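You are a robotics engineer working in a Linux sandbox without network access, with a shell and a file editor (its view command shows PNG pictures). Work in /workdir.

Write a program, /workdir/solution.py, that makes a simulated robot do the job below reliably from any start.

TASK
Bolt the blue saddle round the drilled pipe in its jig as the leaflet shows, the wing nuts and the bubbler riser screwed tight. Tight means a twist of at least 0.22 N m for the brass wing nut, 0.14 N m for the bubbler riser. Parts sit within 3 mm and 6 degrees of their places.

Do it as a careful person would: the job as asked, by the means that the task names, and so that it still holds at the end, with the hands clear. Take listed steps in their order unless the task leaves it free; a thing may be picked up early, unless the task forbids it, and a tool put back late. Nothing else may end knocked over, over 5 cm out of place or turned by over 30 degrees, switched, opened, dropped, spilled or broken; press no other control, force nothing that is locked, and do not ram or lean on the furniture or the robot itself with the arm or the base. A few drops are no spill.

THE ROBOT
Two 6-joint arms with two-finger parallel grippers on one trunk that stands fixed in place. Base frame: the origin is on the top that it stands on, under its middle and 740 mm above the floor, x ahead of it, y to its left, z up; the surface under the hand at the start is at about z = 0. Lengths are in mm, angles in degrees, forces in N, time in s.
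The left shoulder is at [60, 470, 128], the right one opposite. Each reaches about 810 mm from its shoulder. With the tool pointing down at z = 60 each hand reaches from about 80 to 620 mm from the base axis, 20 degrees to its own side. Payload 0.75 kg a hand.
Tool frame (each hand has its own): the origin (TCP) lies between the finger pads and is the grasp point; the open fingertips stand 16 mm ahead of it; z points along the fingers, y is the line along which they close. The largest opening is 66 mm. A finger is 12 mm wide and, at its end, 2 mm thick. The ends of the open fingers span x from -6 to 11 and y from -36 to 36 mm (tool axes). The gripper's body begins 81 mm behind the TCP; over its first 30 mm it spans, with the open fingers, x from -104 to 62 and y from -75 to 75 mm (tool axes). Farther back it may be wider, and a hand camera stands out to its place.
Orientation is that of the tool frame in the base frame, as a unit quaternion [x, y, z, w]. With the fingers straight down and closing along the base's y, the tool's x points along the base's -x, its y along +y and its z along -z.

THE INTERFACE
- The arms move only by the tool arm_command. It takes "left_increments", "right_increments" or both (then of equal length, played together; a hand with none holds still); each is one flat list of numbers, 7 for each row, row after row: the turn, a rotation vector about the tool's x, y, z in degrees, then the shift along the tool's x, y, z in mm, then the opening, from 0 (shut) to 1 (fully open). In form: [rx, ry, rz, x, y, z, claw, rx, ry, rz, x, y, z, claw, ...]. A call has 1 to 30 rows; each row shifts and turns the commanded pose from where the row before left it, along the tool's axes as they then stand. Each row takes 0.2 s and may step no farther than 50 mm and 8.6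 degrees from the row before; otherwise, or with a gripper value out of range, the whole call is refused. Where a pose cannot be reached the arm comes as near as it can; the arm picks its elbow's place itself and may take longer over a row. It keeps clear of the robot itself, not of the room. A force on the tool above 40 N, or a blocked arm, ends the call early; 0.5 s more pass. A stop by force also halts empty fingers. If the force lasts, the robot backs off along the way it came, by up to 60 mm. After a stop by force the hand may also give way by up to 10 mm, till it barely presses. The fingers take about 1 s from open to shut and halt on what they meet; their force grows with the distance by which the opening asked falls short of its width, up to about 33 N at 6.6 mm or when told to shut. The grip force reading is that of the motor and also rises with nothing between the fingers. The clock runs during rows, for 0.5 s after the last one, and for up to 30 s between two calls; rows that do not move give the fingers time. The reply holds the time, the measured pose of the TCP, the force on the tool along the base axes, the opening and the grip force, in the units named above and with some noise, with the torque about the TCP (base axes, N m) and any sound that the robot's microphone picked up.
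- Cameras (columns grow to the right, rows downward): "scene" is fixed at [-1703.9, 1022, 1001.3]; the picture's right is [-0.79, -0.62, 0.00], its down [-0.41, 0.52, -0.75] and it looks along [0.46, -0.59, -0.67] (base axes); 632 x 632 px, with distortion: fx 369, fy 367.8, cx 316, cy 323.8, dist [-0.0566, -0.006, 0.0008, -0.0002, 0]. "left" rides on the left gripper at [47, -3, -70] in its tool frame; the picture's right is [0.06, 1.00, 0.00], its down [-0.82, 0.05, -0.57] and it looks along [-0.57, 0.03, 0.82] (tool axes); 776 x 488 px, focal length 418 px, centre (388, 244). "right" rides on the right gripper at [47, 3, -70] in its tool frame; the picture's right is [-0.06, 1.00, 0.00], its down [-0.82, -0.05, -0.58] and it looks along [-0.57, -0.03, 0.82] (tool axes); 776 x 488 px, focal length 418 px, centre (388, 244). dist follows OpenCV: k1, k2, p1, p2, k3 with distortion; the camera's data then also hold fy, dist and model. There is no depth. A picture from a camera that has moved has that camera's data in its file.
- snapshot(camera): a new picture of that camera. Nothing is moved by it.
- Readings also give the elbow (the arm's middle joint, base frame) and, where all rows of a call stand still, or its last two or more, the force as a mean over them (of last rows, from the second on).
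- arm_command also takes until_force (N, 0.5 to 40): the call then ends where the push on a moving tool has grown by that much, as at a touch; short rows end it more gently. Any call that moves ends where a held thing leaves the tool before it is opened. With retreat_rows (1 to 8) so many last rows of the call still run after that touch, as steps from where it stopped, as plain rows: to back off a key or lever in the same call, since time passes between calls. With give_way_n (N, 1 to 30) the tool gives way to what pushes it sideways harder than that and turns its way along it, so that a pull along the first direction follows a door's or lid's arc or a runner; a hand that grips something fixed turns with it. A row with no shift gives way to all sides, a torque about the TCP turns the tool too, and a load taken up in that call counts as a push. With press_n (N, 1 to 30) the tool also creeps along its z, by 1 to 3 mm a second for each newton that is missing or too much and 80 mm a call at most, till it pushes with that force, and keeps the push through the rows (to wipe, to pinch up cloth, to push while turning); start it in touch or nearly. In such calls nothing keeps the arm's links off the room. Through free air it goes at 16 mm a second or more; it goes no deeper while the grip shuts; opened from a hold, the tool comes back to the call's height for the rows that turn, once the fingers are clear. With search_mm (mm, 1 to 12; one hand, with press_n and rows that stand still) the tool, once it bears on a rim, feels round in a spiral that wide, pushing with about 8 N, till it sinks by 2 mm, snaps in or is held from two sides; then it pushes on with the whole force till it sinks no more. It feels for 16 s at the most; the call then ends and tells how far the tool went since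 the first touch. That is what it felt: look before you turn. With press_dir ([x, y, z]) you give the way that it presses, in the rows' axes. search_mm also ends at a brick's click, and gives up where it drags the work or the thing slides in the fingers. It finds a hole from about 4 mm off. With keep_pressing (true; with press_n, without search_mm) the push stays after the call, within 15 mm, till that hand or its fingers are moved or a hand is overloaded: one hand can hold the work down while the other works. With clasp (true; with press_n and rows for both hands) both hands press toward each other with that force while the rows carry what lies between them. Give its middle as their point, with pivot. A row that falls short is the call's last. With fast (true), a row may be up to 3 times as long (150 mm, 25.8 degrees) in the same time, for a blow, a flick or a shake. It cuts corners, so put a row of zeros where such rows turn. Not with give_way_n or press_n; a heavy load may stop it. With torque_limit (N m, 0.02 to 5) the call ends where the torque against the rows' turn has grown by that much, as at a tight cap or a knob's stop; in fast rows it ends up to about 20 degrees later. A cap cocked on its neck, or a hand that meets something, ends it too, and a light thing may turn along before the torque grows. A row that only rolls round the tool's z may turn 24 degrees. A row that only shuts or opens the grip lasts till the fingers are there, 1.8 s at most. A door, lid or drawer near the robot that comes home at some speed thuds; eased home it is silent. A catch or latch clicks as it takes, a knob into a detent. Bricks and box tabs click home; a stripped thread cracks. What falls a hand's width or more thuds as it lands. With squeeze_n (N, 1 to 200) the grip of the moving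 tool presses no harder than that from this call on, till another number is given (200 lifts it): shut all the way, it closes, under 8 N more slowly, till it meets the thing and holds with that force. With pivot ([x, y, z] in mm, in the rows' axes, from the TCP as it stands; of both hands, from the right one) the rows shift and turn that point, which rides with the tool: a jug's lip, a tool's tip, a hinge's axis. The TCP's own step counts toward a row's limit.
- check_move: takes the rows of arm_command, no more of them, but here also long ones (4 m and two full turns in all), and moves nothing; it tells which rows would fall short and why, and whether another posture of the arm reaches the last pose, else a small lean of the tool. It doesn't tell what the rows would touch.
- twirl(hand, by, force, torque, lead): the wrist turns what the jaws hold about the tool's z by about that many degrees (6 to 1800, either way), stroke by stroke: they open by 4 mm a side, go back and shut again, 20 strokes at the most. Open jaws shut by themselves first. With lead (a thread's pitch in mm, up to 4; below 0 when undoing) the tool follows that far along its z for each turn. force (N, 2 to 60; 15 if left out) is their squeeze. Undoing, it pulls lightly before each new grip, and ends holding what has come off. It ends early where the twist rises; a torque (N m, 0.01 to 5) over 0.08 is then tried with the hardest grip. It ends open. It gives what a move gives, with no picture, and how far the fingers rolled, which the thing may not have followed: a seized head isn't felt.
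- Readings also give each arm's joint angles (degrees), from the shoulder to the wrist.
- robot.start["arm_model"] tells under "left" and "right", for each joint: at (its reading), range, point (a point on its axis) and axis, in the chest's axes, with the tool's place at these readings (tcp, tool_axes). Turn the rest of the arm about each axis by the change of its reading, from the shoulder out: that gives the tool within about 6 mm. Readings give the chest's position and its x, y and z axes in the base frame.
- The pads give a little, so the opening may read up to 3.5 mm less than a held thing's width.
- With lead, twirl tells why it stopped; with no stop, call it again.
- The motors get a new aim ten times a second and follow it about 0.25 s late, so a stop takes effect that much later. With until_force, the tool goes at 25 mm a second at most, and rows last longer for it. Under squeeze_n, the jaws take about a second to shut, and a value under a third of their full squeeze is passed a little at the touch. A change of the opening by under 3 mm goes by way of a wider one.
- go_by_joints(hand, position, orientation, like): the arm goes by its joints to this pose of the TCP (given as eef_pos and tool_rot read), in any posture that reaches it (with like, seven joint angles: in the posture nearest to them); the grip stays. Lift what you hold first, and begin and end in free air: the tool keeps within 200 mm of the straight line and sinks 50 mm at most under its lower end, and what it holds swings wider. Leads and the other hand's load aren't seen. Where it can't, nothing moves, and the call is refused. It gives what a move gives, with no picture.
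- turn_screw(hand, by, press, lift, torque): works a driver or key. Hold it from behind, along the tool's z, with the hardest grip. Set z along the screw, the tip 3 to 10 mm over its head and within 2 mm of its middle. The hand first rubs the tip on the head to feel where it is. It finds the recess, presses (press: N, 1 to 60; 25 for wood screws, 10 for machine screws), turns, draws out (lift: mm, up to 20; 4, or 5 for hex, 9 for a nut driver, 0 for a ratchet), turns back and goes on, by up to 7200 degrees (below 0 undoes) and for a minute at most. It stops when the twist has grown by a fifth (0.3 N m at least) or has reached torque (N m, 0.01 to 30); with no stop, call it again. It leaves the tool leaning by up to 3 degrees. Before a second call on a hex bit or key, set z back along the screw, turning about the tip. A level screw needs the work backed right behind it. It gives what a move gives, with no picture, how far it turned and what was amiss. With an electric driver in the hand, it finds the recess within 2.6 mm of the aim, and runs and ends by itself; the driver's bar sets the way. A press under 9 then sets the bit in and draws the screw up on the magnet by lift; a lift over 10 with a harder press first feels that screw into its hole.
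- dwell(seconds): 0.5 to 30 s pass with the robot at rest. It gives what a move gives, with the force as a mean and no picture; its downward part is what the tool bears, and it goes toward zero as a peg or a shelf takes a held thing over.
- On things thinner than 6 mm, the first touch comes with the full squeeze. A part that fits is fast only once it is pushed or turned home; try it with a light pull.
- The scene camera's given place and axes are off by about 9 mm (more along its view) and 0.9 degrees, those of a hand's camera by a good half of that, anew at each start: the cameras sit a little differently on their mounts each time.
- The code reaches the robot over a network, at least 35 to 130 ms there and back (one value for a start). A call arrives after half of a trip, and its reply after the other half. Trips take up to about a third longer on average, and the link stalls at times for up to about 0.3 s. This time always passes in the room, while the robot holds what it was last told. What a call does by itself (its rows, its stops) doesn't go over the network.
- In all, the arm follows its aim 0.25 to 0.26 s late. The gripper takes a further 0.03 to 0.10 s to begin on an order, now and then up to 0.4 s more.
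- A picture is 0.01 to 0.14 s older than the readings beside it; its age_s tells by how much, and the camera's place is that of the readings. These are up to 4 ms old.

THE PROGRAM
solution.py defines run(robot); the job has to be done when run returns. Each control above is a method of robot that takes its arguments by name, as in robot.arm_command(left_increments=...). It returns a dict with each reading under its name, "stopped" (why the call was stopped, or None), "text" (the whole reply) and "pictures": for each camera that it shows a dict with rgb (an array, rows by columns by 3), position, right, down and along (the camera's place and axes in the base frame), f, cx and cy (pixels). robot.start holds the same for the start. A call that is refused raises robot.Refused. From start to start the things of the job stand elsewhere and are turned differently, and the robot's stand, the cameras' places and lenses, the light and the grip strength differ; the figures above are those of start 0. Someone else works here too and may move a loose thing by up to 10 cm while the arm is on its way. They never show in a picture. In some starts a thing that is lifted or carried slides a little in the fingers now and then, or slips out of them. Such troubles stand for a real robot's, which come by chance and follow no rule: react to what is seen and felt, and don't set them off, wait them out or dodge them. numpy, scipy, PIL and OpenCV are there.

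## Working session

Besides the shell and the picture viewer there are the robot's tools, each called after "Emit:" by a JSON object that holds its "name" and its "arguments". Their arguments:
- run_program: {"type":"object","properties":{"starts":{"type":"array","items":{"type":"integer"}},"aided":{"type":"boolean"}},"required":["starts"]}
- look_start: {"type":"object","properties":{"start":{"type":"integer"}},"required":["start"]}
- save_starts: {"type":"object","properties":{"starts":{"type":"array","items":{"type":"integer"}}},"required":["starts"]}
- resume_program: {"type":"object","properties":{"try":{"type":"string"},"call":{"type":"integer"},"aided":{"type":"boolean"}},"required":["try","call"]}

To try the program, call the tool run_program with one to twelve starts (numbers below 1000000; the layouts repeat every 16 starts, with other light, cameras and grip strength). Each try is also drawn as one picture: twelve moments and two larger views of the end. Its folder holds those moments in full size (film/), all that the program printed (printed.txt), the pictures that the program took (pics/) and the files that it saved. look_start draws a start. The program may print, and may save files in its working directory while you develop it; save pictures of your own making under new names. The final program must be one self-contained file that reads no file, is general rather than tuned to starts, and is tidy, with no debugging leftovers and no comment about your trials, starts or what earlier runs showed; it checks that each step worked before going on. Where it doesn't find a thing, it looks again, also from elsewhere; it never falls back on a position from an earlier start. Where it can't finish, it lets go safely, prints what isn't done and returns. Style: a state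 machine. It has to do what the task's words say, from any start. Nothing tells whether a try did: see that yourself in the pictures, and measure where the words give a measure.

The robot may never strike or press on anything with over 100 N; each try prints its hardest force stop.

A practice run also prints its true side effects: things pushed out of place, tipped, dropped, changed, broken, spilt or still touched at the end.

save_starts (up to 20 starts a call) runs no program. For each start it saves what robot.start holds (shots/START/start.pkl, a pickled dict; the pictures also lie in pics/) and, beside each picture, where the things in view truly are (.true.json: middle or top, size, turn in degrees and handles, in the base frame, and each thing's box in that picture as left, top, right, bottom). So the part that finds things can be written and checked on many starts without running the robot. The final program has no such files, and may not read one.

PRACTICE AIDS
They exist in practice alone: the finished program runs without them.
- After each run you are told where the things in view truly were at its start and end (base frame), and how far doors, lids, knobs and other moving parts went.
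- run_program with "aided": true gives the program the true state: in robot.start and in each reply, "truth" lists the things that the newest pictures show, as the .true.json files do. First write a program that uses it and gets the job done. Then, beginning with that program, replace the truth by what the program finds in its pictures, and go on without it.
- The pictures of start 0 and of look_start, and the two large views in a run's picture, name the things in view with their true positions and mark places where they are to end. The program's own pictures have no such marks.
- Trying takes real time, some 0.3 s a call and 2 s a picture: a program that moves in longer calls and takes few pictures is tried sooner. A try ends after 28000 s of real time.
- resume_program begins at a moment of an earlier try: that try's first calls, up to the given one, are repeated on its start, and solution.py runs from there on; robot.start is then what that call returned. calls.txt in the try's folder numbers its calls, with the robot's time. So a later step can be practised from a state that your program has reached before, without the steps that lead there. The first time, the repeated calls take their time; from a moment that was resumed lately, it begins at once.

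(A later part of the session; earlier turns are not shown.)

```bash
cd /workdir; cat src/k_hand.py
```

```text
# ---------------------------------------------------------------- handling things

HOPS = [(0, 0), (0, 0), (0.8, 0), (-0.8, 0), (0, 0.8), (0, -0.8), (1.4, 0), (-1.4, 0)]
WRIST_END = 160.0


class Gone(Trouble):
    """A part is not where it was thought to be."""

    def __init__(self, thing, reason):
        super().__init__(f"the {thing.kind.name} {reason}")
        self.thing = thing


class Hand:
    """The arm with its eye, what it knows of the bench, and what it holds."""

    def __init__(self, robot):
        self.robot, self.arm = robot, Arm(robot)
        self.calibration = Calibration(self.arm)
        self.jig = Thing(JIG, pose(300, -200))
        self.things = [Thing(TURRET, pose(*SHOULDER[:2])), Thing(MAST, pose())]
        self.load = self.grip = self.hold = None

    def others(self, thing=None):
        return [other for other in self.things if other is not thing and other is not self.load]

    def lose(self, thing, reason):
        self.things.remove(thing)
        return Gone(thing, reason)

    # ---- moving and looking

    def confirm(self, went=True):
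        """After a move: the arm was not stopped, and the load is still between the fingers."""
        if self.load:
            self.load.pose = self.arm.tool @ self.hold
            if self.arm.opening < 0.5 * self.grip.width - 1.5:
                load, self.load = self.load, None
                raise self.lose(load, "is not in the hand")
        if not went:
            raise Trouble("the arm was stopped")

    def travel(self, goal, claw=None):
        arm = self.arm
        solids = hand_solids(round(max(claw or 0, arm.opening))) + ([self.load.mesh.box.moved(self.hold)] if self.load else [])
        self.confirm(arm.follow(route(arm, Space(self.others()), goal, solids), claw, fast=True))

    def move(self, *goals, **how):
        self.confirm(self.arm.move(*goals, **how))

    def look(self):
        """A picture; where it shows the jig, it also keeps the calibration fresh."""
        picture = self.arm.look()
        self.confirm()
        if norm(picture.camera[:2, 3] - self.jig.pose[:2, 3]) < 170:
            screens = [t.body(picture) for t in self.things if t.kind and norm(t.middle - self.jig.pose[:3, 3]) < 220]
            self.calibration.see_jig(picture, screens)
            self.move_jig()
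        return picture

    def look_at(self, point, distance, count):
        """Pictures of a point from several sides."""
        azimuth = np.degrees(np.arctan2(*(point[:2] - SHOULDER[:2])[::-1]))
        space, pictures = Space(self.others()), []
        for spin in (0, 70, -70, 140, -140, 35, -35):
            tools = [pose(*point, rz=azimuth) @ pose(ry=-pitch) @ viewpoint((0, 0, 0), distance, spin)
                     for pitch in range(-10, 41, 10)]
            tool, cost = cheapest(tools, lambda t: awkwardness(self.arm, t, t), lambda t: space.crowding(t, FULL_OPENING))
            if len(pictures) < count and cost < 15:
                self.travel(tool, FULL_OPENING)
                pictures.append(self.look())
        return pictures

    def move_jig(self):
        """What is fitted goes with the jig."""
        self.jig.pose = self.calibration.jig
        for thing in self.things:
            if thing.seat is not None:
                thing.pose = self.jig.pose @ thing.seat

    # ---- taking and leaving

    def pick(self, thing, grip):
        """Take a thing up."""
        arm, pictures = self.arm, []
        self.travel(thing.pose @ grip.tool @ pose(z=-HOVER), FULL_OPENING)
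        for back, claw in ((16, max(grip.opening, 45)), (2, grip.opening)):
            pictures.append(self.look())
            lean = 1 if lean_of(thing.pose) < 1.5 else 4
            seen = refine(pictures, thing, (3, 3, 1, lean, lean, 8), self.others(thing), (8, 6, 4, 2.5, 1.5, 1, 1))
            print('  pick', back, round(seen.merit, 2), seen.last.round(2), gap(seen.pose, thing.pose))  #dbg
            if seen.merit < 0.4 or seen.last < 0.25:
                raise self.lose(thing, "is not where it was")
            thing.pose = seen.pose
            self.move(thing.pose @ grip.tool @ pose(z=-back), claw=claw, step=15)
        arm.line_up(grip.pad, apply(thing.pose, grip.point), 0, 0.9 if thing.kind.size < 30 else 1.5, 0.8, 8)
        if Space(self.others(thing)).gaps(pose(z=-2.4) @ thing.pose @ grip.tool, hand_solids(grip.width)[:2]).min() < 0.5:
            arm.sink(2, grip.pad)
        print('  settled', gap(arm.tool, thing.pose @ grip.tool))  #dbg
        arm.send([], 0, hold=2)
        print('  shut', arm.opening, arm.reply['right_finger_force'], gap(arm.tool, thing.pose @ grip.tool))  #dbg
        hold = inv(arm.tool) @ thing.pose
        self.load, self.grip, self.hold = thing, grip, pose(y=-apply(hold, grip.point)[1]) @ hold
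        self.confirm()
        self.move(pose(z=30) @ arm.tool, step=10)
        self.see_load(self.look(), (1.5, 0.3, 0.4, 1.5, 3, 5))

    def see_load(self, picture, sigmas=(0.25, 0.2, 1.5, 1, 3, 3)):
        """Measure how the load sits between the fingers; it may have slid or swung."""
        kind, pad = self.load.kind, pose(*self.grip.pad)

        def fitted(hold, sigmas):
            return refine([picture], Thing(kind.mesh, picture.tool @ hold, kind), sigmas, (), (6, 4, 2.5, 1.5, 1, 1),
                          picture.tool @ pad)

        seen, to_camera = fitted(self.hold, sigmas), inv(self.arm.mount)
        if seen.merit < 0.5:
            shifts = grid(about(9, 0.7), [0], about(9, 0.7)) @ to_camera[:3, :3].T
            ranking = []
            for angle in about(36, 6):
                swung = to_camera @ pad @ pose(ry=angle) @ inv(pad) @ self.hold
                ranking.append(Outline(picture, kind.mesh, swung, spacing=6).search([swung], shifts, 4))
            ranking.sort(key=lambda entry: -entry[1])
            other = max((fitted(self.arm.mount @ slid, (1.5, 0.3, 1.5, 1.5, 4, 5)) for slid, _ in ranking[:2]), key=lambda t: t.merit)
            print('  slid?', round(seen.merit, 2), round(other.merit, 2), gap(inv(picture.tool) @ other.pose, self.hold))  #dbg
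            seen = other if other.merit > seen.merit + 0.08 else seen
        print('  load', round(seen.merit, 2), self.arm.opening, gap(inv(picture.tool) @ seen.pose, self.hold))  #dbg
        if seen.merit > 0.35:
            self.hold, self.load.pose = inv(picture.tool) @ seen.pose, seen.pose

    def let_go(self):
        """Open a little, draw back along the fingers, and open fully."""
        arm = self.arm
        self.load = None
        arm.send([], min(self.grip.width + 7, FULL_OPENING), hold=2)
        self.move(arm.tool @ pose(z=-25), step=8)
        self.move(raised(arm, arm.tool, 25), claw=FULL_OPENING, step=10, hold=1)

    def set_down(self, spot):
        """Leave the load on a free spot of the table, as nearly upright as the grip allows."""
        def goal():
            place = choose_rest(self.arm, Space(self.others()), self.load.kind, spot, self.grip, self.hold)[0]
            if place is None:
                raise Trouble(f"the {self.load.kind.name} can't be set down as it is held")
            print('  rest', six(place), lean_of(place))  #dbg
            return place

        place, before = goal(), self.hold
        self.travel(pose(z=25) @ place @ inv(self.hold))
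        self.see_load(self.look())
        if norm(gap(self.hold, before)) > 5:
            place = goal()
            self.travel(pose(z=25) @ place @ inv(self.hold))
        self.move(pose(z=4) @ place @ inv(self.hold), step=8)
        self.move(pose(z=-TOUCH) @ place @ inv(self.hold), step=2, learn=False)
        self.let_go()

    # ---- fitting a part

    def measure(self, step, pictures, place=None, loosen=1.0):
        """The step's part, fitted to the pictures. The outlet rocks, so it is not trusted to hide what lies on it."""
        part = step.part
        place = part.pose if place is None else place
        screens = [t for t in self.things if t is not part and (t.kind is not OUTLETS or part.kind is BOLTS)]
        return refine(pictures, Thing(part.mesh, place, part.kind), loosen * step.play, screens,
                      (8, 6, 4, 2.5, 1.5, 1, 1), place @ pose(*part.kind.middle))

    def update(self, step, seen, least):
        """Take over a measurement of a fitted part if it is good enough, and tell whether it was."""
        print('  seated', step.kind.name, round(seen.merit, 2), round(seen.support, 2), gap(seen.pose, step.part.pose), six(inv(self.jig.pose) @ seen.pose), truth(step.kind.name.split()[-1]))  #dbg
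        if seen.merit > least:
            step.part.pose, step.part.seat = seen.pose, inv(self.jig.pose) @ seen.pose
        return seen.merit > least

    def inspect(self, step, picture):
        """Measure how the step's part sits; unless the picture shows that all is well, look from other sides too."""
        if self.update(step, self.measure(step, [picture]), 0.45) and step.sits_well():
            return
        part = step.part
        pictures = [picture, *self.look_at(part.middle, 170, 2)]
        place = turned_to_hole(pictures, part).pose if part.kind is PIPES else part.pose
        guesses = [pose(z=z) @ place for z in np.linspace(0, step.entry - step.height, 4)]
        if not self.update(step, max((self.measure(step, pictures, g, 3) for g in guesses), key=lambda t: t.merit), 0.3):
            step.part = None
            raise self.lose(part, "is not in its place")

    def choose_place(self, step, grip, hold, release, space):
        """The pose over its seat at which a part that is held so is best let go, and its cost."""
        seat = pose(z=max(release, 0)) @ self.jig.pose @ step.aim()
        if not step.pitch:
            return choose_goal(self.arm, space, step.kind.twins(seat), grip, hold)
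        goals = helix(self.arm, seat, hold, np.arange(-WRIST_END, 0, 15), 0)
        return choose_goal(self.arm, space, [goal @ hold for goal in goals], grip, hold,
                           lambda goal: (self.arm.joints(goal @ inv(hold))[5] + WRIST_END) / 30)

    def choose_seat(self, step):
        """The seat in the jig's frame, turned as suits the load, and the height at which the fingers must let go."""
        space = Space(self.others())
        for release in (step.release, *max(step.release, 0) + np.arange(1, 4)):
            goal = self.choose_place(step, self.grip, self.hold, release, space)[0]
            if goal is not None:
                return pose(z=-max(release, 0)) @ inv(self.jig.pose) @ goal, release
        raise Trouble(f"the {step.kind.name} can't be fitted as it is held")

    def over(self, seat, height):
        """The tool pose with the load at a height over a seat."""
        return pose(z=height) @ self.jig.pose @ seat @ inv(self.hold)

    def height_over(self, seat):
        return (self.arm.tool @ self.hold)[2, 3] - seat[2, 3]

    def insert(self, step):
        """Bring the load over its seat and feel it in, trying a little to each side where it sticks."""
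        seat, release = self.choose_seat(step)
        self.travel(self.over(seat, step.entry + 30))
        picture = self.look()
        self.see_load(picture)
        if step.base:
            self.update(step.base, self.measure(step.base, [picture]), 0.45)
        seat, release = self.choose_seat(step)
        if norm(gap(self.over(seat, 0), self.arm.tool)[3:]) > 12:
            self.travel(self.over(seat, step.entry + 30))
        gates = list(step.gates)
        for hop in HOPS:
            while gates and (self.pass_gate(seat, *gates[0], hop, release) or step.pitch):
                gates, hop = gates[1:], (0, 0)
            if not gates:
                if self.start_thread(step, self.load.pose) if step.pitch else self.lower_home(step, seat, release):
                    return
                gates, (seat, release) = list(step.gates), self.choose_seat(step)
        raise Trouble(f"the {step.kind.name} does not go in")

    def pass_gate(self, seat, entry, base, hop, release):
        """Centre the load just over a gate and lower it. Tells whether it went through."""
        arm = self.arm
        self.move(self.over(seat, entry + 5), step=8)
        self.see_load(self.look())
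        self.move(self.over(seat, entry + 2.5), step=8)
        point, shift = self.hold[:3, 3], np.clip(base.mouth() - seat[:2, 3], -1.2, 1.2) if base else 0
        arm.line_up(point, apply(self.jig.pose, seat[:3, 3] + [*np.add(shift, hop), entry]), 2, 0.4)
        self.confirm()
        print('  gate', entry, hop, shift, 'jig', self.calibration.support, gap(arm.tool @ self.hold, self.jig.pose @ seat))  #dbg
        for depth in (3.5, 4.5):
            self.confirm(arm.sink(self.height_over(seat) - max(entry - depth, release), point))
            print('      at', gap(arm.tool @ self.hold, self.jig.pose @ seat), arm.reply['right_wrist_force'])  #dbg
            if self.height_over(seat) < max(entry - 2.5, release + 1.2):
                return True
        return False

    def lower_home(self, step, seat, release):
        """Lower the load the rest of the way. Tells whether it got there."""
        for level in np.arange(release + 4, self.height_over(seat) - 3, 6)[::-1]:
            self.move(self.over(seat, level), step=2, learn=False)
            print('      at', gap(self.arm.tool @ self.hold, self.jig.pose @ seat), self.arm.reply['right_wrist_force'])  #dbg
            if self.height_over(seat) > level + 5:
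                return False
        for _ in range(2):
            if self.height_over(seat) > max(release, 0) + 1.2:
                self.confirm(self.arm.sink(self.height_over(seat) - release, self.hold[:3, 3]))
                print('      at', gap(self.arm.tool @ self.hold, self.jig.pose @ seat), self.arm.reply['right_wrist_force'])  #dbg
        self.see_load(self.look())
        return self.height_over(seat) < max(release, 0) + 3 and lean_of(self.load.pose) < 8 + 2 * step.play[3]

    def true_pipe(self, step):
        """If the pipe has rolled, roll it back by its free end. Tells whether it had to."""
        arm, pipe, space = self.arm, step.part, Space(self.others(step.part))
        axes = self.jig.pose @ step.seat
        grips = [Grip(Handle((x, 0, 0), 2 * PIPE_RADIUS, (3,)), 3, yaw, 0, 0) for x in (-57, 57) for yaw in ALONG]
        grip = cheapest(grips, lambda g: arm.strain(axes @ g.tool) + space.crowding(axes @ g.tool, g.opening))[0]
        if not grip:
            raise Trouble("the pipe's ends can't be reached")
        tool = axes @ grip.tool
        self.travel(viewpoint(apply(axes, grip.point), 150, yaw_of(tool @ DOWN)), FULL_OPENING)
        picture = self.look()
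        seen = refine([picture], Thing(PIPE, axes, PIPES), (1, 1, 0.5, 0.01, 0.5, 0.5), self.others(pipe), centre=axes)
        roll = roll_by_print(picture, seen.pose)
        print('  roll', roll, round(seen.merit, 2), truth('pipe'))  #dbg
        if roll is None or abs(roll) < 3:
            return False
        self.travel(tool @ pose(z=-HOVER))
        self.move(tool, claw=grip.opening, step=12)
        arm.send([], 0, hold=2)
        self.move(axes @ pose(rx=-roll) @ inv(axes) @ arm.tool, swing=2, learn=False)
        self.grip = grip
        self.let_go()
        pipe.seat = pose(rz=yaw_of(pipe.seat) - yaw_of(step.seat)) @ step.seat
        return True

    # ---- threads

    def drive(self, step, axis, hold, height, end, torque, fast=False):
        """Turn a part inward, until the wrist stands at end or the torque is met. Tells whether it went all the way."""
        start = self.arm.q[5]
        wrists = steps_to(start, end, 24 if fast else 8.2)
        poses = helix(self.arm, axis, hold, wrists, height - step.pitch * (wrists - start) / 360)
        went = self.arm.follow(poses, learn=False, torque_limit=torque, fast=fast)
        print('    drive', went, round(height, 1), round(self.arm.q[5], 1), self.arm.reply['right_wrist_torque'], self.arm.reply['right_wrist_force'], gap(self.arm.tool @ hold, axis)[:3], self.arm.opening, truth(step.kind.name))  #dbg
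        self.confirm(went or "torque" in str(self.arm.reply["stopped"]))
        return went

    def start_thread(self, step, place):
        """Grip the part anew as it stands on its thread, press it on and give it a turn. If it binds, turn it back."""
        arm, axis = self.arm, self.jig.pose @ step.aim()
        self.grip = Grip(step.handle, step.handle.depths[0], 0, 0, 0)
        self.hold, before = inv(self.grip.tool), arm.q[5]
        wrist = arm.joints(frame(axis[:3, 3], pose(rz=yaw_of(place))) @ self.grip.tool)[5]
        wrist = before + wrap(wrist - before, step.kind.period or 1)
        arm.send([], self.grip.width + 5, hold=1)
        self.move(helix(arm, axis, self.hold, [wrist], step.release)[0], step=3, swing=4)
        arm.send([], 0, hold=1)
        print('    regrip', arm.opening, gap(arm.tool @ self.hold, axis), truth(step.kind.name))  #dbg
        if self.drive(step, axis, self.hold, step.release - 3.5, WRIST_END, 0.15):
            return True
        wrists = steps_to(arm.q[5], -WRIST_END - 5, 16)
        self.confirm(arm.follow(helix(arm, axis, self.hold, wrists, np.linspace(0, 2, len(wrists)) + step.release),
                                learn=False, fast=True))
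        return False

    def twist_home(self, step, axis, hold, height):
        """Turn on by small steps until the wrist bears well over the twist that is asked. Tells whether it did."""
        arm = self.arm
        for wrist in np.arange(arm.q[5] + 4, WRIST_END + 10, 4):
            self.confirm(arm.follow(helix(arm, axis, hold, [wrist], height), hold=2, learn=False))
            print('    twist', round(wrist, 1), round(arm.q[5], 1), arm.reply['right_wrist_torque'], arm.opening, arm.reply['right_finger_force'])  #dbg
            if arm.reply["right_wrist_torque"][2] > 1.5 * step.twist + 0.1:
                return True
        return False

    def wind_nut(self, step):
        """Push a wing nut round by some half turns, with the fingers as a fork between its wings."""
        arm, nut = self.arm, step.part
        fork, gap_width, play, lift, end = inv(pose(z=14.5) @ DOWN @ pose(-3, 0, -FINGERTIP)), 16, 43, 13, 125

        def over(wrists, heights):
            return helix(arm, self.jig.pose @ step.aim(), fork, wrists, heights)

        def between_wings():
            return wrap(arm.joints(pose(*nut.pose[:3, 3], rz=yaw_of(nut.pose)) @ inv(fork))[5] + 75, 180) - 75

        expected = step.height
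        self.travel(over([between_wings()], expected + 24)[0], 34)
        self.inspect(step, self.look())
        height, start = step.height, between_wings()
        self.move(over([start], height + lift + 2)[0], claw=gap_width, hold=1)
        if height > max(expected + 2, step.release - 1.5):
            self.start_thread(step, nut.pose)
            nut.seat = inv(self.jig.pose) @ arm.tool @ self.hold
            self.let_go()
            raise Trouble("the wing nut had not taken its thread")
        way_in = []
        for _ in range(int(np.clip(round(2 * height / step.pitch), 2, 5))):
            self.confirm(arm.follow(way_in + over(start, height + np.array([5, 0])), learn=False, fast=True))
            if (arm.tool @ fork)[2, 3] > step.seat[2, 3] + height + 5:
                raise Trouble("the fingers did not get between the wings")
            axis = self.jig.pose @ step.aim()
            step.tight = (not self.drive(step, axis, fork, height, end, step.twist, fast=height > 2)
                          and self.twist_home(step, axis, fork, height - 0.5))
            wrist = arm.q[5]
            height -= step.pitch * (wrist - play - start) / 360
            nut.seat = inv(self.jig.pose) @ over([wrist - play], height)[0] @ fork
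            self.move_jig()
            way_out = over(wrist - np.array([20, 30, 35, 35]), height + np.array([0, 7, lift, lift]))
            if wrist < end - 5 or step.tight:
                arm.follow(way_out[:1], gap_width + 3, learn=False)
                break
            start = wrist - play - 180
            way_in = way_out + over([*steps_to(wrist - 35, start, 24), start], height + lift)
        self.confirm(arm.follow(way_out + [pose(z=12) @ way_out[-1]], learn=False, fast=True))
        if step.tight:
            arm.resync()

    def wind_riser(self, step):
        """Screw the riser in by its head, gripping it anew for each turn."""
        arm, grip = self.arm, Grip(step.handle, step.handle.depths[0], 0, 0, 0)
        hold = inv(grip.tool)

        def over(wrists, heights):
            return helix(arm, self.jig.pose @ step.aim(), hold, wrists, heights)

        self.travel(over([-WRIST_END], step.height + HOVER)[0], FULL_OPENING)
        self.inspect(step, self.look())
        height = step.height
        self.move(over([-WRIST_END], height)[0], claw=grip.opening, step=12)
        for _ in range(int(np.clip(round(height / step.pitch) + 2, 2, 4))):
            arm.send([], 0, hold=1)
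            axis = self.jig.pose @ step.aim()
            step.tight = (not self.drive(step, axis, hold, height - 1, WRIST_END, step.twist, fast=height > 6)
                          and self.twist_home(step, axis, hold, height - 1.5))
            height -= step.pitch * (arm.q[5] + WRIST_END) / 360
            step.part.seat[2, 3] = step.seat[2, 3] + height
            arm.send([], grip.opening, hold=1)
            if step.tight:
                break
            self.confirm(arm.follow(over(steps_to(arm.q[5], -WRIST_END, 24), height), learn=False, fast=True))
        self.move_jig()
        self.move(pose(z=HOVER) @ arm.tool, step=12)
        arm.resync()
```

```bash
cd /workdir; cat src/z_job.py; cat dev/r2.py
```

```text
# ---------------------------------------------------------------- the job, as a state machine

SURVEY = [(50, 190, 330, -8, 0), (80, 210, 310, 0, 0), (78, 340, 310, 0, 0), (60, 440, 310, 15, 0), (38, 380, 310, 0, 0),
          (40, 380, 310, 0, 90), (10, 380, 310, 0, 90), (-20, 320, 310, 0, 90), (-30, 200, 310, 0, 90),
          (25, 200, 310, 0, 40), (0, 300, 310, 0, -40), (-5, 440, 310, 15, -160), (50, 380, 310, 0, -160)]
TOUR = [(200, -110, 0, 0), (220, -60, 15, -10), (280, 10, 25, 15), (230, 45, -15, 0), (170, 80, -5, -20),
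        (220, 110, 15, 0), (200, 170, 0, 10)]
BENCH = (40, 570, -670, 200)
PATIENCE = 16
PATIENCE = 7  #dbg
STOCK = {PIPES: 1, OUTLETS: 1, LOWERS: 1, RACKS: 1, RISERS: 1, GROMMETS: 1, NUTS: 2, BOLTS: 2, WASHERS: 2}


class Job:
    """Each state does its work and returns the next state."""

    def __init__(self, robot):
        self.robot, self.hand = robot, Hand(robot)
        self.steps = leaflet_steps()
        self.step = self.trouble = None
        self.setbacks, self.overview, self.last_seen = 0, [], {}
        self.pipe_is_true = self.disturbed = False

    def run(self, state):
        while state:
            print('>>', state.__name__, self.step and self.step.kind.name, self.hand.arm.reply['time_s'])  #dbg
            try:
                state = state()
            except Trouble as trouble:
                print('TROUBLE', trouble)  #dbg
                self.trouble, self.setbacks = trouble, self.setbacks + 1
                if isinstance(trouble, Gone):
                    self.last_seen[trouble.thing.kind] = trouble.thing.middle
                state = self.recover if self.setbacks < PATIENCE else self.give_up

    def sweep(self):
        pictures = []
        for view in SURVEY:
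            self.hand.move(radial(*view), claw=FULL_OPENING)
            pictures.append(self.hand.arm.look())
        self.overview = pictures[:]
        return pictures

    def take_in(self, pictures, kind, area=BENCH, fallen=False):
        """Add the things of a kind that are not known yet. Tells whether there were any."""
        things = self.hand.things
        missing = STOCK.get(kind, 1) - sum(thing.kind is kind for thing in things)
        found = search(pictures, kind, things, area, missing, fallen) if missing else []
        missing and print('  found', kind.name, [(six(t.pose), round(t.merit, 2)) for t in found])  #dbg
        things += found
        return bool(found)

    # ---- states

    def park_left(self):
        """The left arm is not needed; it goes out of the way."""
        start, shoulder = self.robot.start, SHOULDER[:2] * [1, -1]
        at, axes = np.array(start["left_eef_pos"]), Rotation.from_quat(start["left_tool_rot"]).as_matrix()
        if at[1] < shoulder[1] - 70:
            rows = []
            for goal in (np.r_[shoulder + 380 * unit(at[:2] - shoulder), 290], np.r_[shoulder + [340, 0], 290]):
                count = int(norm(goal - at) / 45) + 1
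                rows += [0, 0, 0, *((goal - at) @ axes / count).tolist(), 1] * count
                at = goal
            self.robot.arm_command(left_increments=rows)
        return self.survey

    def survey(self):
        """Calibrate at the jig, and find what stands on the bench."""
        hand = self.hand
        arm, calibration = hand.arm, hand.calibration
        del hand.things[2:]
        arm.resync()
        hand.move(raised(arm, arm.tool, 310 - arm.tool[2, 3]), claw=FULL_OPENING)
        pictures = self.sweep()
        calibration.see_fingers([pictures[0], pictures[9]])
        if not any(calibration.spot_jig(pictures[i], hand.jig.pose[:2, 3]) for i in (0, 9, 12, 1)):
            raise Trouble("the jig is not to be seen")
        for picture in pictures:
            arm.register(picture)
            calibration.see_jig(picture)
        hand.move_jig()
        for picture in pictures:
            arm.register(picture)
        hand.things += [hand.jig, spot_leaflet(pictures, (530, -200)), spot_leaflet(pictures, (400, -880))]
        for view in TOUR:
            tool = viewpoint(apply(hand.jig.pose, [0, 0, 30]), *view)
            if np.isfinite(awkwardness(arm, tool, tool) + Space(hand.things).crowding(tool, FULL_OPENING)):
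                hand.travel(tool)
                pictures.append(hand.look())
        for picture in pictures:
            arm.register(picture)
        print(calibration.x, [(six(t.pose), t.merit) for t in hand.things[3:]])  #dbg
        for kind in STOCK:
            self.take_in(pictures, kind)
        cradles = [Thing(CRADLE, pose(*t.pose[:2, 3], rz=yaw_of(t.pose)), CRADLES)
                   for t in hand.things if t.kind is PIPES and t.pose[2, 3] > 21]
        hand.things += cradles
        self.take_in(pictures, CRADLES)
        for kind in STOCK:
            self.take_in(pictures, kind, fallen=True)
        return self.choose

    def choose(self):
        """Go on with the first step that is not done. Both wing nuts are started before they are run down in turns."""
        step = next((step for step in self.steps if not step.part), None)
        slack = [other for other in self.steps if other.part and not other.done]
        if slack and not (step and step.kind is slack[0].kind):
            step = max(slack, key=lambda other: other.height)
        checkpoint('choose ' + (step.kind.name if step else ''), self)  #dbg
        self.step = step
        if not step:
            return self.finish
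        if self.setbacks >= PATIENCE:
            return self.give_up
        if self.disturbed:
            return self.review
        if not self.pipe_is_true and (step.kind is OUTLETS or step.part):
            return self.true_pipe
        return self.tighten if step.part else self.fetch

    def find(self):
        """Look for the step's part: first round the place where it was last, then all over the bench."""
        hand, kind = self.hand, self.step.kind
        if kind in self.last_seen:
            x, y = self.last_seen.pop(kind)[:2]
            if self.take_in(hand.look_at(np.array([x, y, 10]), 280, 3), kind, (x - 135, x + 135, y - 135, y + 135), True):
                return self.fetch
        hand.travel(radial(*SURVEY[0]), FULL_OPENING)
        pictures = self.sweep()
        if self.take_in(pictures, kind) or self.take_in(pictures, kind, fallen=True):
            return self.fetch
        raise Trouble(f"no {kind.name} is to be seen")

    def fetch(self):
        """Take up a part for the step; if no grip can bring it straight to its seat, take it to set it down anew."""
        hand, step = self.hand, self.step
        loose = [thing for thing in hand.things if thing.kind is step.kind and thing.seat is None]
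        if not loose or step.kind in self.last_seen:
            return self.find
        thing = min(loose, key=lambda thing: norm(thing.middle - apply(hand.jig.pose, step.seat[:3, 3])))
        arm, space, grips = hand.arm, Space(hand.others(thing)), thing.grips()
        grip = choose_grip(arm, space, thing, [grip for grip in grips if grip.straight or not step.pitch],
                           lambda grip: hand.choose_place(step, grip, inv(grip.tool), step.release, space)[1])
        if grip:
            hand.pick(thing, grip)
            return self.fit
        spot = free_spot(self.overview, hand.others(thing))
        grip = choose_grip(arm, space, thing, grips, lambda grip: choose_rest(arm, space, step.kind, spot, grip, inv(grip.tool))[1])
        if not grip:
            raise hand.lose(thing, "can't be gripped where it lies")
        hand.pick(thing, grip)
        return self.set_down

    def set_down(self):
        """Leave the load on the table, where it is then found anew."""
        hand, part = self.hand, self.hand.load
        hand.set_down(free_spot(self.overview, hand.others()))
        hand.things.remove(part)
        self.last_seen[part.kind], self.setbacks = part.middle, self.setbacks + 1
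        return self.choose

    def fit(self):
        """Put the load in its place. If it slips out right over it, it may well have dropped in."""
        hand, step, part = self.hand, self.step, self.hand.load
        self.pipe_is_true &= step.kind is RISERS
        try:
            hand.insert(step)
        except Gone:
            if norm((inv(hand.jig.pose) @ part.pose)[:2, 3] - step.aim()[:2, 3]) > 6:
                raise
            hand.things.append(part)
        lift = pose(z=step.release if step.pitch else 0, rz=yaw_of(inv(hand.jig.pose) @ part.pose))
        step.part, part.seat = part, pose(*step.aim()[:3, 3]) @ lift
        hand.move_jig()
        hand.let_go()
        return self.check

    def check(self):
        """See that the part sits in its place, and how the parts sit on which later ones are centred."""
        hand, step, part = self.hand, self.step, self.step.part
        picture = hand.look()
        hand.inspect(step, picture)
        if not step.sits_well():
            step.part = part.seat = None
            raise Trouble(f"the {step.kind.name} sits badly")
        for base in {later.base for later in self.steps if later.base and later.base.part and not later.part} - {step}:
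            hand.update(base, hand.measure(base, [picture]), 0.45)
        return self.choose

    def review(self):
        """Look again at the part that was laid in last, in case it has been disturbed."""
        fitted, self.disturbed = [step for step in self.steps if step.part], False
        if not fitted or fitted[-1].twist:
            return self.choose
        self.step = fitted[-1]
        return self.check

    def true_pipe(self):
        """The pipe rolls easily; its hole must be on top before it is covered and before it is clamped."""
        self.pipe_is_true = not self.hand.true_pipe(next(step for step in self.steps if step.kind is PIPES))
        if self.pipe_is_true:
            return self.choose
        raise Trouble("the pipe had rolled")

    def tighten(self):
        hand, step = self.hand, self.step
        before = step.height
        (hand.wind_nut if step.kind is NUTS else hand.wind_riser)(step)
        if not step.tight and step.height < -5:
            raise Trouble(f"the {step.kind.name} does not get tight")
        if step.height < before - 0.8:
            for other in self.steps:
                other.tight &= other is step or other.kind is not step.kind
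        return self.choose

    def recover(self):
        """Get the hand clear of things again after a trouble. A part that won't go in is set down and gripped anew."""
        hand, arm = self.hand, self.hand.arm
        self.disturbed |= bool(norm(arm.tool[:2, 3] - hand.jig.pose[:2, 3]) < 130)
        if not hand.load and arm.opening < FULL_OPENING - 3:
            arm.send([], min(arm.opening + 6, FULL_OPENING), hold=1)
        if arm.tool[2, 3] < 200:
            arm.move(raised(arm, arm.tool, 50), step=12)
        arm.resync()
        hand.confirm()
        return self.set_down if hand.load else self.choose if self.step else self.survey

    def give_up(self):
        """Let go safely and tell what is left."""
        hand, arm = self.hand, self.hand.arm
        print("Not done:", ", ".join(step.kind.name for step in self.steps if not step.done), "-", self.trouble)
        try:
            if hand.load:
                hand.set_down(free_spot(self.overview, hand.others()))
        except Trouble as trouble:
            print("The part in the hand could not be set down with care:", trouble)
        arm.send([], min(arm.opening + 8, FULL_OPENING), hold=2)
        arm.move(raised(arm, arm.tool, 80), step=12)

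    def finish(self):
        """Take the hand well away from the work."""
        self.hand.move(raised(self.hand.arm, self.hand.arm.tool, 80), claw=FULL_OPENING)
        print("Done: the saddle is bolted round the pipe; the wing nuts and the riser are tight.")


def run(robot):
    job = Job(robot)
    job.run(job.park_left)
def overdo(J):
    H=J.hand
    def twist_home(step,axis,hold,height):
        arm=H.arm
        for wrist in np.arange(arm.q[5]+4,WRIST_END+10,4):
            arm.follow(helix(arm,axis,hold,[wrist],height),hold=2,learn=False)
            print('    over',round(wrist,1),round(arm.q[5],1),arm.reply['right_wrist_torque'],arm.opening,truth(step.kind.name))
            if 'crack' in arm.reply['text'] or arm.reply['right_wrist_torque'][2]>1.6 or arm.reply['stopped']: return True
        return True
    H.twist_home=twist_home
    H.wind_riser(J.steps[-1]);H.wind_nut(J.steps[-2])
def body(robot):
    J=Job(robot);J.run(J.park_left)
    if J.steps[-1].tight: overdo(J)
```

```bash
cd /workdir; cat src/f_models.py src/h_kinds.py
```

```text
# ---------------------------------------------------------------- the things of the job

POST_X, POST_TOP, BOARD_TOP = 40.0, 40.0, 16.0
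FLANGE, FLANGE_GAP, PIPE_RADIUS, PRINT_ANGLE = 4.6, 2.5, 16.7, 50.0


def jig_solids():
    """x runs from post to post, y along the pipe."""
    solids = [block(-62.2, 62.2, -125.15, 125.15, 0, BOARD_TOP, lines={0: 0.15})]
    for a in (-1, 1):
        post = [circle(13, BOARD_TOP), circle(13, POST_TOP), hexagon(14.4, POST_TOP), hexagon(14.4, POST_TOP - 5)]
        solids += [Solid(post, trust=0.15, lines={0: 0, 1: 2, 2: 1, 3: 0}).moved(pose(x=a * POST_X)),
                   block(-29.85, 29.85, a * 101.4, a * 115.9, BOARD_TOP, 50.3, trust=0.5, lines={0: 0}),
                   block(-29.85, 29.85, a * 80.1, a * 101.4, BOARD_TOP, 28.8, trust=0.3, lines={0: 0})]
        for b in (-1, 1):
            solids += [block(b * 17.8, b * 29.85, a * 80.1, a * 101.4, 28.8, 44.1, trust=0.3, lines={0: 0}),
                       spot(3.4, 12, 2).moved(pose(b * 53.5, a * 116.8, BOARD_TOP + 0.3))]
    return solids


def arch():
    """Half a saddle, about the pipe's axis (x)."""
    inner, outer, top = 16.9, 21.4, FLANGE_GAP + FLANGE
    a, b = (np.linspace(s, np.pi - s, 13) for s in (np.arcsin(top / outer), np.arcsin(FLANGE_GAP / inner)))
    bend = np.c_[-outer * np.cos(a), outer * np.sin(a), -inner * np.cos(b), inner * np.sin(b)]
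    return strap(24, [(-53, top, -53, FLANGE_GAP), *bend, (53, top, 53, FLANGE_GAP)])


def bolt_holes(z):
    return [spot(4.75, trust=1.5).moved(pose(y=side * POST_X, z=z)) for side in (-1, 1)]


def pipe_solids():
    mouth = circle(6.2, 0, 24)
    mouth[:, 2] = np.sqrt(PIPE_RADIUS ** 2 - mouth[:, 1] ** 2)
    tube = lathe([(13.3, -100), (PIPE_RADIUS, -100), (PIPE_RADIUS, 100), (13.3, 100)], 48, lines={0: 0.5, 3: 0.5})
    return [tube.moved(pose(ry=90)), Solid([mouth, mouth + [0, 0, 0.02]], trust=0, lines={1: 3})]


def nut_solids():
    wing = [(7.6, 4.2), (11.2, 6.5), (15.4, 12), (17.25, 19.1), (15.1, 22.6), (9.8, 22.1), (8.8, 20.4), (6.25, 12.7)]
    wing = Solid([[(x, y, z) for x, z in wing] for y in (1.5, -1.5)])
    return [lathe([(8.15, 0), (6.65, 12.7), (4.25, 12.7), (4.25, 1)], 24, lines={0: 0.3, 3: 0}), wing, wing.moved(pose(rz=180))]


def rack_solids():
    """The board with a ridge under each washer and a holder at its other end."""
    ridges = [block(-22, 22, y - 4, y + 4, 8, 16, trust=0.3, lines={0: 0}) for y in RIDGES]
    holder = lathe([(12, 8), (12, 16), (6.35, 16), (6.35, 8)], 24, trust=0.5, lines={0: 0, 3: 0})
    return [block(-26, 26, -85, 85, 0, 8, lines={0: 0.2}), *ridges, holder.moved(pose(y=55))]


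def cradle_solids():
    """The pipe rest: two V-blocks on a bar."""
    cheek = Solid([[(x, 19.5, 4), (x, 28, 12.5), (x, 19.5, 21), (x, 11, 12.5)] for x in (-10, 10)])
    solids = [block(-55, 55, -7, 7, 0, 8, lines={0: 0.3})]
    for x in (-65, 65):
        solids += [block(x - 10, x + 10, -28, 28, 0, 8, trust=0.5), cheek.moved(pose(x)), cheek.moved(pose(x, rz=180))]
    return solids


RIDGES = (0.0, -55.0)
TURRET = Mesh([lathe([(108, 0), (108, 20), (76, 20), (76, 75), (58, 75), (58, 160)], 16)])
MAST = Mesh([lathe([(55, 0), (55, 60), (40, 60), (40, 560)], 16)])
CRADLE = Mesh(cradle_solids())
LEAFLET = Mesh([Solid([[(0, y, 0), (193, y, 0), (153, y, 265)] for y in (210, -210)], lines={0: 0.3, 1: 0.3})])
JIG = Mesh(jig_solids())
RACK = Mesh(rack_solids())
BOARDS = {JIG: BOARD_TOP, RACK: 8.0}
BOLT = Mesh([Solid([hexagon(13.05, 0, 6), hexagon(13.05, 5.3, 6)], lines={0: 0.2}),
             lathe([(4, 5.3), (4, 29.3), (3, 31.2)], 24, lines={0: 0.3, 2: 1.5})])
LOWER = Mesh([arch().moved(pose(z=22.2, ry=180)), block(-24, 24, -11.75, 11.75, 0, 4, trust=0.2), *bolt_holes(19.7)])
PIPE = Mesh(pipe_solids())
GROMMET = Mesh([lathe([(5.5, 0), (5.5, 8.5), (11, 8.5), (11, 10.8), (7, 10.8), (7, 20.3), (6.2, 21.2), (3.3, 21.2), (3.3, 12)],
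                      24, lines={0: 0.2, 3: 0.4, 4: 0.2, 6: 0.3, 7: 2, 8: 0})])
OUTLET = Mesh([arch().moved(pose(z=-FLANGE_GAP)), *bolt_holes(FLANGE),
               lathe([(14.55, 12), (14.55, 43.4), (14, 44), (11.9, 44), (10.9, 43), (10.9, 22)], lines={0: 0, 5: 0})])
WASHER = Mesh([lathe([(10, 0), (10, 1.8), (4.5, 1.8), (4.5, 0)], 32, lines={0: 0.1, 3: 0})])
NUT = Mesh(nut_solids())
RISER = Mesh([lathe([(10.25, 0), (10.5, 14), (10.5, 62.3), (13.25, 62.3), (13, 80), (6, 80), (6, 84.5), (11, 84.5),
                     (11, 86.5), (4, 88)], lines={0: 0.4, 1: 0, 3: 0.5, 5: 0, 6: 0, 9: 0})])
# ---------------------------------------------------------------- kinds of things

PALE, BLACK, WOOD, BRASS = (0.0, 0.0, 0.085), (-0.04, -0.02, 0.08), (0.15, -0.3, 0.12), (0.1, -0.58, 0.2)
ORANGE, GREEN, BLUE = (0.65, -0.42, 0.24), (-0.52, -0.45, 0.19), (-0.4, 0.48, 0.25)
UP = np.array([0.0, 0.0, 1.0])


class Grip:
    """The pads close on a handle of a part; the fingertips reach past its middle by depth."""

    def __init__(self, handle, depth, yaw, tilt, roll):
        self.handle, self.point, self.width, self.angles = handle, handle.point, handle.width, (yaw, tilt, roll)
        self.cost = handle.cost + 1.5 * handle.depths.index(depth)
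        self.straight = np.hypot(tilt, roll) < 35 and not handle.cost
        self.pad = np.array([PAD_X, 0, FINGERTIP - depth])
        self.tool = pose(*self.point, rz=yaw) @ pose(rx=roll) @ pose(ry=tilt) @ DOWN @ pose(*-self.pad)
        self.opening = min(self.width + 12, FULL_OPENING)


class Handle:
    """A place where a part can be gripped. With no yaws it is round."""

    def __init__(self, point, width, depths, yaws=None, rolls=(0,), tilts=range(-48, 49, 12), cost=0.0):
        self.point, self.width, self.depths = np.array(point, float), width, depths
        self.yaws, self.rolls, self.tilts, self.cost = yaws, rolls, tilts, cost

    def grips(self, place, topples):
        """The grips from above, with the part at a place."""
        upright, level = lean_of(place) < 10, np.degrees(np.arctan2(place[2, 1], place[2, 0]))
        yaws = self.yaws or np.arange(0, 360, 15) + (0 if upright else level)
        tilts = range(-180, 180, 6) if topples and not upright else self.tilts
        grips = [Grip(self, self.depths[0], *angles) for angles in grid(yaws, tilts, self.rolls)]
        return [Grip(self, depth, *grip.angles) for grip in grips if lean_of(place @ grip.tool @ DOWN) < 60
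                for depth in self.depths]


class Kind:
    """How to know a thing: its shape, its hues by height, the turn after which it looks the same,
    the radius of the blob that it makes, and the heights at which it may stand."""

    def __init__(self, name, mesh, hues, period, radius, heights=(0.0,), handles=(), topples=True):
        self.name, self.mesh, self.hues, self.period, self.radius = name, mesh, hues, period, radius
        self.heights, self.handles, self.topples = heights, handles, topples
        self.middle = (mesh.points.min(0) + mesh.points.max(0)) / 2
        self.size = norm(mesh.points - self.middle).max()

    def yaws(self, period):
        count = max(int(np.ceil(np.radians(period) * self.size / 5)), 1)
        return np.arange(count) * period / count

    def twins(self, place):
        """The poses in which it looks the same."""
        return [place @ pose(rz=yaw) for yaw in range(0, 360, self.period or 15)]

    @cached_property
    def faces(self):
        """The normals of its hull, each divided by that face's distance from the centre of weight."""
        planes = ConvexHull(self.mesh.points - self.mesh.cloud.mean(0)).equations
        return planes[:, :3] / -planes[:, 3:]

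    def settled(self, ups):
        """For each direction of it that points up as it is let go on the table, the one that does in the end."""
        for _ in range(12):
            ups = -unit(self.faces[(ups @ self.faces.T).argmin(1)])
        return ups

    def grounded(self, attitude):
        """Its pose on the table, with its middle over the origin."""
        return frame([*-attitude[:2, :3] @ self.middle, -(self.mesh.points @ attitude[2, :3]).min()], attitude)

    @cached_property
    def upright(self):
        """Its poses when it stands as it should."""
        return [pose(z=z, rz=yaw) for z in self.heights for yaw in self.yaws(self.period)]

    @cached_property
    def fallen(self):
        """Its poses when it lies in some other way."""
        rests, twins = [UP], np.array(self.twins(np.eye(4)))[:, :3, :3]
        for up in self.settled(unit(grid(*[about(1, 0.25) + 0.01] * 3))) if self.topples else ():
            if angle_between((twins @ up)[:, None], np.array(rests)).min() > 14:
                rests.append(up)
        return [pose(rz=yaw) @ self.grounded(pose(0, 0, 0, *swing_to(up, UP))) for up in rests[1:] for yaw in self.yaws(360)]


ACROSS, ALONG = (-90, 90), (0, 180)
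BOLTS = Kind("bolt", BOLT, {8: PALE}, 60, 7, handles=[
    Handle((0, 0, 24), 8, (7,)), Handle((0, 0, 20), 8, (3.5, 2, 0.5), cost=2)])
LOWERS = Kind("lower saddle half", LOWER, {15: BLUE}, 180, 45, handles=[
    Handle((0, 0, 3.5), 48, (2,), ACROSS), Handle((0, 0, 0.5), 23.5, (2, 0), ALONG, cost=1),
    *(Handle((0, y, 17), 48, (6, 1), ACROSS, cost=4) for y in (-21, 21)),
    *(Handle((x, 0, 3.4), 6.8, (6,), ALONG, ACROSS, cost=1) for x in (-17, 17))])
PIPES = Kind("pipe", PIPE, {25: PALE}, 180, 90, (PIPE_RADIUS, 25.0), topples=False, handles=[
    Handle((x, 0, 0), 2 * PIPE_RADIUS, (3,), ALONG, range(-180, 180, 12), cost=abs(x) / 4) for x in (0, -42, 42)])
GROMMETS = Kind("grommet", GROMMET, {13: ORANGE}, 0, 9, (0.0, 8.0), handles=[
    Handle((0, 0, 17.5), 14, (4.5, 2.5, 0.5)), Handle((0, 0, 3.5), 11, (2.5, 0.5), cost=3)])
OUTLETS = Kind("saddle outlet", OUTLET, {12: BLUE}, 180, 45, handles=[
    Handle((0, 0, 37), 29, (8,), ALONG), Handle((0, 0, 37), 29, (8, 4), cost=1),
    *(Handle((0, y, 4), 48, (6, 1), ACROSS, cost=6) for y in (-21, 21))])
WASHERS = Kind("washer", WASHER, {1: PALE, 17: PALE}, 0, 9, (0.0, 16.0), topples=False, handles=[
    Handle((0, 0, 0.9), 20, (3.5, 2, 0.5, -0.7), tilts=(0, 12, 24, 36))])
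NUTS = Kind("wing nut", NUT, {10: BRASS}, 180, 9, handles=[
    Handle((0, 0, 6), 14.5, (3, 0.5), ALONG, (0, -12, 12, -24, 24)), Handle((0, 0, 19), 34.5, (4, 2, 0), ACROSS, cost=2)])
RISERS = Kind("bubbler riser", RISER, {15: BLACK, 78: GREEN}, 0, 12, handles=[Handle((0, 0, 72), 26.3, (8, 5))])
RACKS = Kind("washer board", RACK, {8: WOOD}, 360, 70, topples=False)
CRADLES = Kind("pipe rest", CRADLE, {10: WOOD}, 180, 90, topples=False)


class Thing:
    """Something on the bench. A part that is fitted also has a seat: its pose in the jig's frame."""

    def __init__(self, mesh, place, kind=None, merit=1.0):
        self.mesh, self.pose, self.kind, self.merit = mesh, place, kind, merit
        self.seat = None

    @property
    def middle(self):
        return apply(self.pose, self.kind.middle)

    def distance(self, points):
        """How far points lie outside its box."""
        planes = self.mesh.box.planes
        return (apply(inv(self.pose), points) @ planes[:, :3].T + planes[:, 3]).max(-1)

    def body(self, picture):
        return self.mesh, picture.view @ self.pose

    def grips(self):
        return [grip for handle in self.kind.handles for grip in handle.grips(self.pose, self.kind.topples)]


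# ---------------------------------------------------------------- the leaflet's steps

class Step:
    """A part and its seat in the jig's frame.

    On its way down the part passes gates: heights over its seat at which it must be centred, on the seat or on the
    part of an earlier step. It is let go at the height release, and then has some play along and about its axes.
    A part with a thread has its pitch, the twist that makes it tight, and the handle by which it is turned.
    """

    def __init__(self, kind, seat, gates, release, play, pitch=0.0, twist=0.0, handle=None):
        self.kind, self.seat, self.gates, self.release, self.play = kind, seat, gates, release, np.array(play)
        self.entry, self.base = gates[0]
        self.pitch, self.twist, self.handle = pitch, twist, handle
        self.part, self.tight = None, False

    @property
    def height(self):
        return self.part.seat[2, 3] - self.seat[2, 3]

    @property
    def done(self):
        return bool(self.part) and (self.tight or not self.twist)

    def mouth(self):
        """Where its part, as it truly sits, takes the next one: at its top, or at the grommet's flange."""
        return apply(self.part.seat, (9.6 if self.kind is GROMMETS else self.kind.mesh.points[:, 2].max()) * UP)[:2]

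    def aim(self):
        """The seat, centred on the part that it is entered on."""
        return frame([*self.base.mouth(), self.seat[2, 3]], self.seat) if self.base else self.seat

    def sits_well(self):
        seat = self.part.seat
        centred = self.kind is not GROMMETS or norm(self.mouth() - self.base.mouth()) < 1.6
        return (centred and norm(seat[:2, 3] - self.aim()[:2, 3]) < 3.5 and self.height < max(self.release, 0) + 3
                and lean_of(seat) < 4 + 2 * self.play[3])


def leaflet_steps():
    sides = (POST_X, -POST_X)
    bolts = [Step(BOLTS, pose(x, 0, POST_TOP - 5), [(5, None)], -2, (0.7, 0.7, 0.3, 1.5, 1.5, 10)) for x in sides]
    lower = Step(LOWERS, pose(z=25.5, rz=90), [(25.6, None)], -1, (1, 1, 1, 1.5, 1.5, 1.5))
    pipe = Step(PIPES, pose(z=47.6, rz=90), [(20, None)], 1.5, (1, 0.5, 0.7, 4, 0.5, 0.5))
    grommet = Step(GROMMETS, pose(z=55.8), [(8.5, pipe), (2.5, pipe)], 0.5, (1, 1, 1, 5, 5, 1))
    outlet = Step(OUTLETS, pose(z=49.3, rz=90), [(16.9, None), (7, grommet)], 0.7, (1, 1, 1, 3, 1, 1))
    washers = [Step(WASHERS, pose(x, 0, 54.4), [(11.8, bolt)], 4, (0.7, 0.7, 2, 5, 5, 1)) for x, bolt in zip(sides, bolts)]
    nuts = [Step(NUTS, pose(x, 0, 56.2), [(10, bolt)], 7, (0.7, 0.7, 1.5, 1.5, 1.5, 12), 1.25, 0.22,
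                 Handle((0, 0, 10), 14.5, (3,))) for x, bolt in zip(sides, bolts)]
    riser = Step(RISERS, pose(z=80), [(13.5, outlet)], 10, (1, 1, 1.5, 1.5, 1.5, 1), 1.81, 0.14, RISERS.handles[0])
    return [*bolts, lower, pipe, grommet, outlet, *washers, *nuts, riser]
```

```bash
cd /workdir; cat runs/022_start8/printed.txt | head -30; grep -n "TROUBLE\|^>>\|Done\|Not done" runs/022_start8/out.txt | cut -c1-150
```

```text
a turn about the tool's z of: [220.0, -120.0]", 'stopped in row 3 (right hand): the held thing left the tool; the commanded pose is now the measured one']
    over -48.1 -48.1 [-0.03, -0.11, 0.06] 16.3 [([263.0, -192.0, 78.0], 148.0, 7, [65.0, 92.0]), ([343.0, -192.0, 70.0], 12.0, 7, [56.0, 84.0])]
 cpu 128
1:>> park_left None 0.0
2:>> survey None 0.0
14:>> choose None 68.2
16:>> fetch bolt 68.2
23:>> fit bolt 93.2
30:>> check bolt 107.5
32:>> choose bolt 107.5
34:>> fetch bolt 107.5
41:>> fit bolt 119.3
48:>> check bolt 136.0
51:>> choose bolt 136.0
53:>> fetch lower saddle half 136.0
60:>> fit lower saddle half 153.4
70:>> check lower saddle half 175.5
74:>> choose lower saddle half 175.5
76:>> fetch pipe 175.5
83:>> fit pipe 188.7
92:>> check pipe 208.5
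96:>> choose pipe 208.5
98:>> fetch grommet 208.5
105:>> fit grommet 221.8
117:>> check grommet 257.2
121:>> choose grommet 257.2
123:>> true_pipe saddle outlet 257.2
126:>> choose saddle outlet 261.2
128:>> fetch saddle outlet 261.2
135:>> fit saddle outlet 273.4
145:>> check saddle outlet 301.9
149:>> choose saddle outlet 301.9
151:>> fetch washer 301.9
158:>> fit washer 315.4
166:>> check washer 334.4
171:>> choose washer 334.4
173:>> fetch washer 334.4
180:>> fit washer 346.1
188:>> check washer 374.0
193:>> choose washer 374.0
195:>> fetch wing nut 374.0
203:>> fit wing nut 391.8
213:>> check wing nut 432.5
217:>> choose wing nut 432.5
219:>> fetch wing nut 432.5
222:TROUBLE the wing nut is not where it was
223:>> recover wing nut 438.7
224:>> choose wing nut 441.2
226:>> fetch wing nut 441.2
227:>> find wing nut 441.2
229:>> fetch wing nut 449.6
236:>> fit wing nut 466.6
245:>> check wing nut 514.2
248:>> choose wing nut 514.2
250:>> true_pipe wing nut 514.2
253:>> choose wing nut 520.0
255:>> tighten wing nut 520.0
262:>> choose wing nut 555.7
264:>> tighten wing nut 555.7
271:>> choose wing nut 591.0
273:>> tighten wing nut 591.0
280:>> choose wing nut 632.9
282:>> tighten wing nut 632.9
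289:>> choose wing nut 673.5
291:>> tighten wing nut 673.5
307:>> choose wing nut 715.2
309:>> tighten wing nut 715.2
315:>> choose wing nut 731.0
317:>> fetch bubbler riser 731.0
324:>> fit bubbler riser 742.9
332:>> check bubbler riser 777.6
334:>> choose bubbler riser 777.6
336:>> tighten bubbler riser 777.6
345:>> choose bubbler riser 830.3
347:>> finish None 830.3
348:Done: the saddle is bolted round the pipe; the wing nuts and the riser are tight.
```

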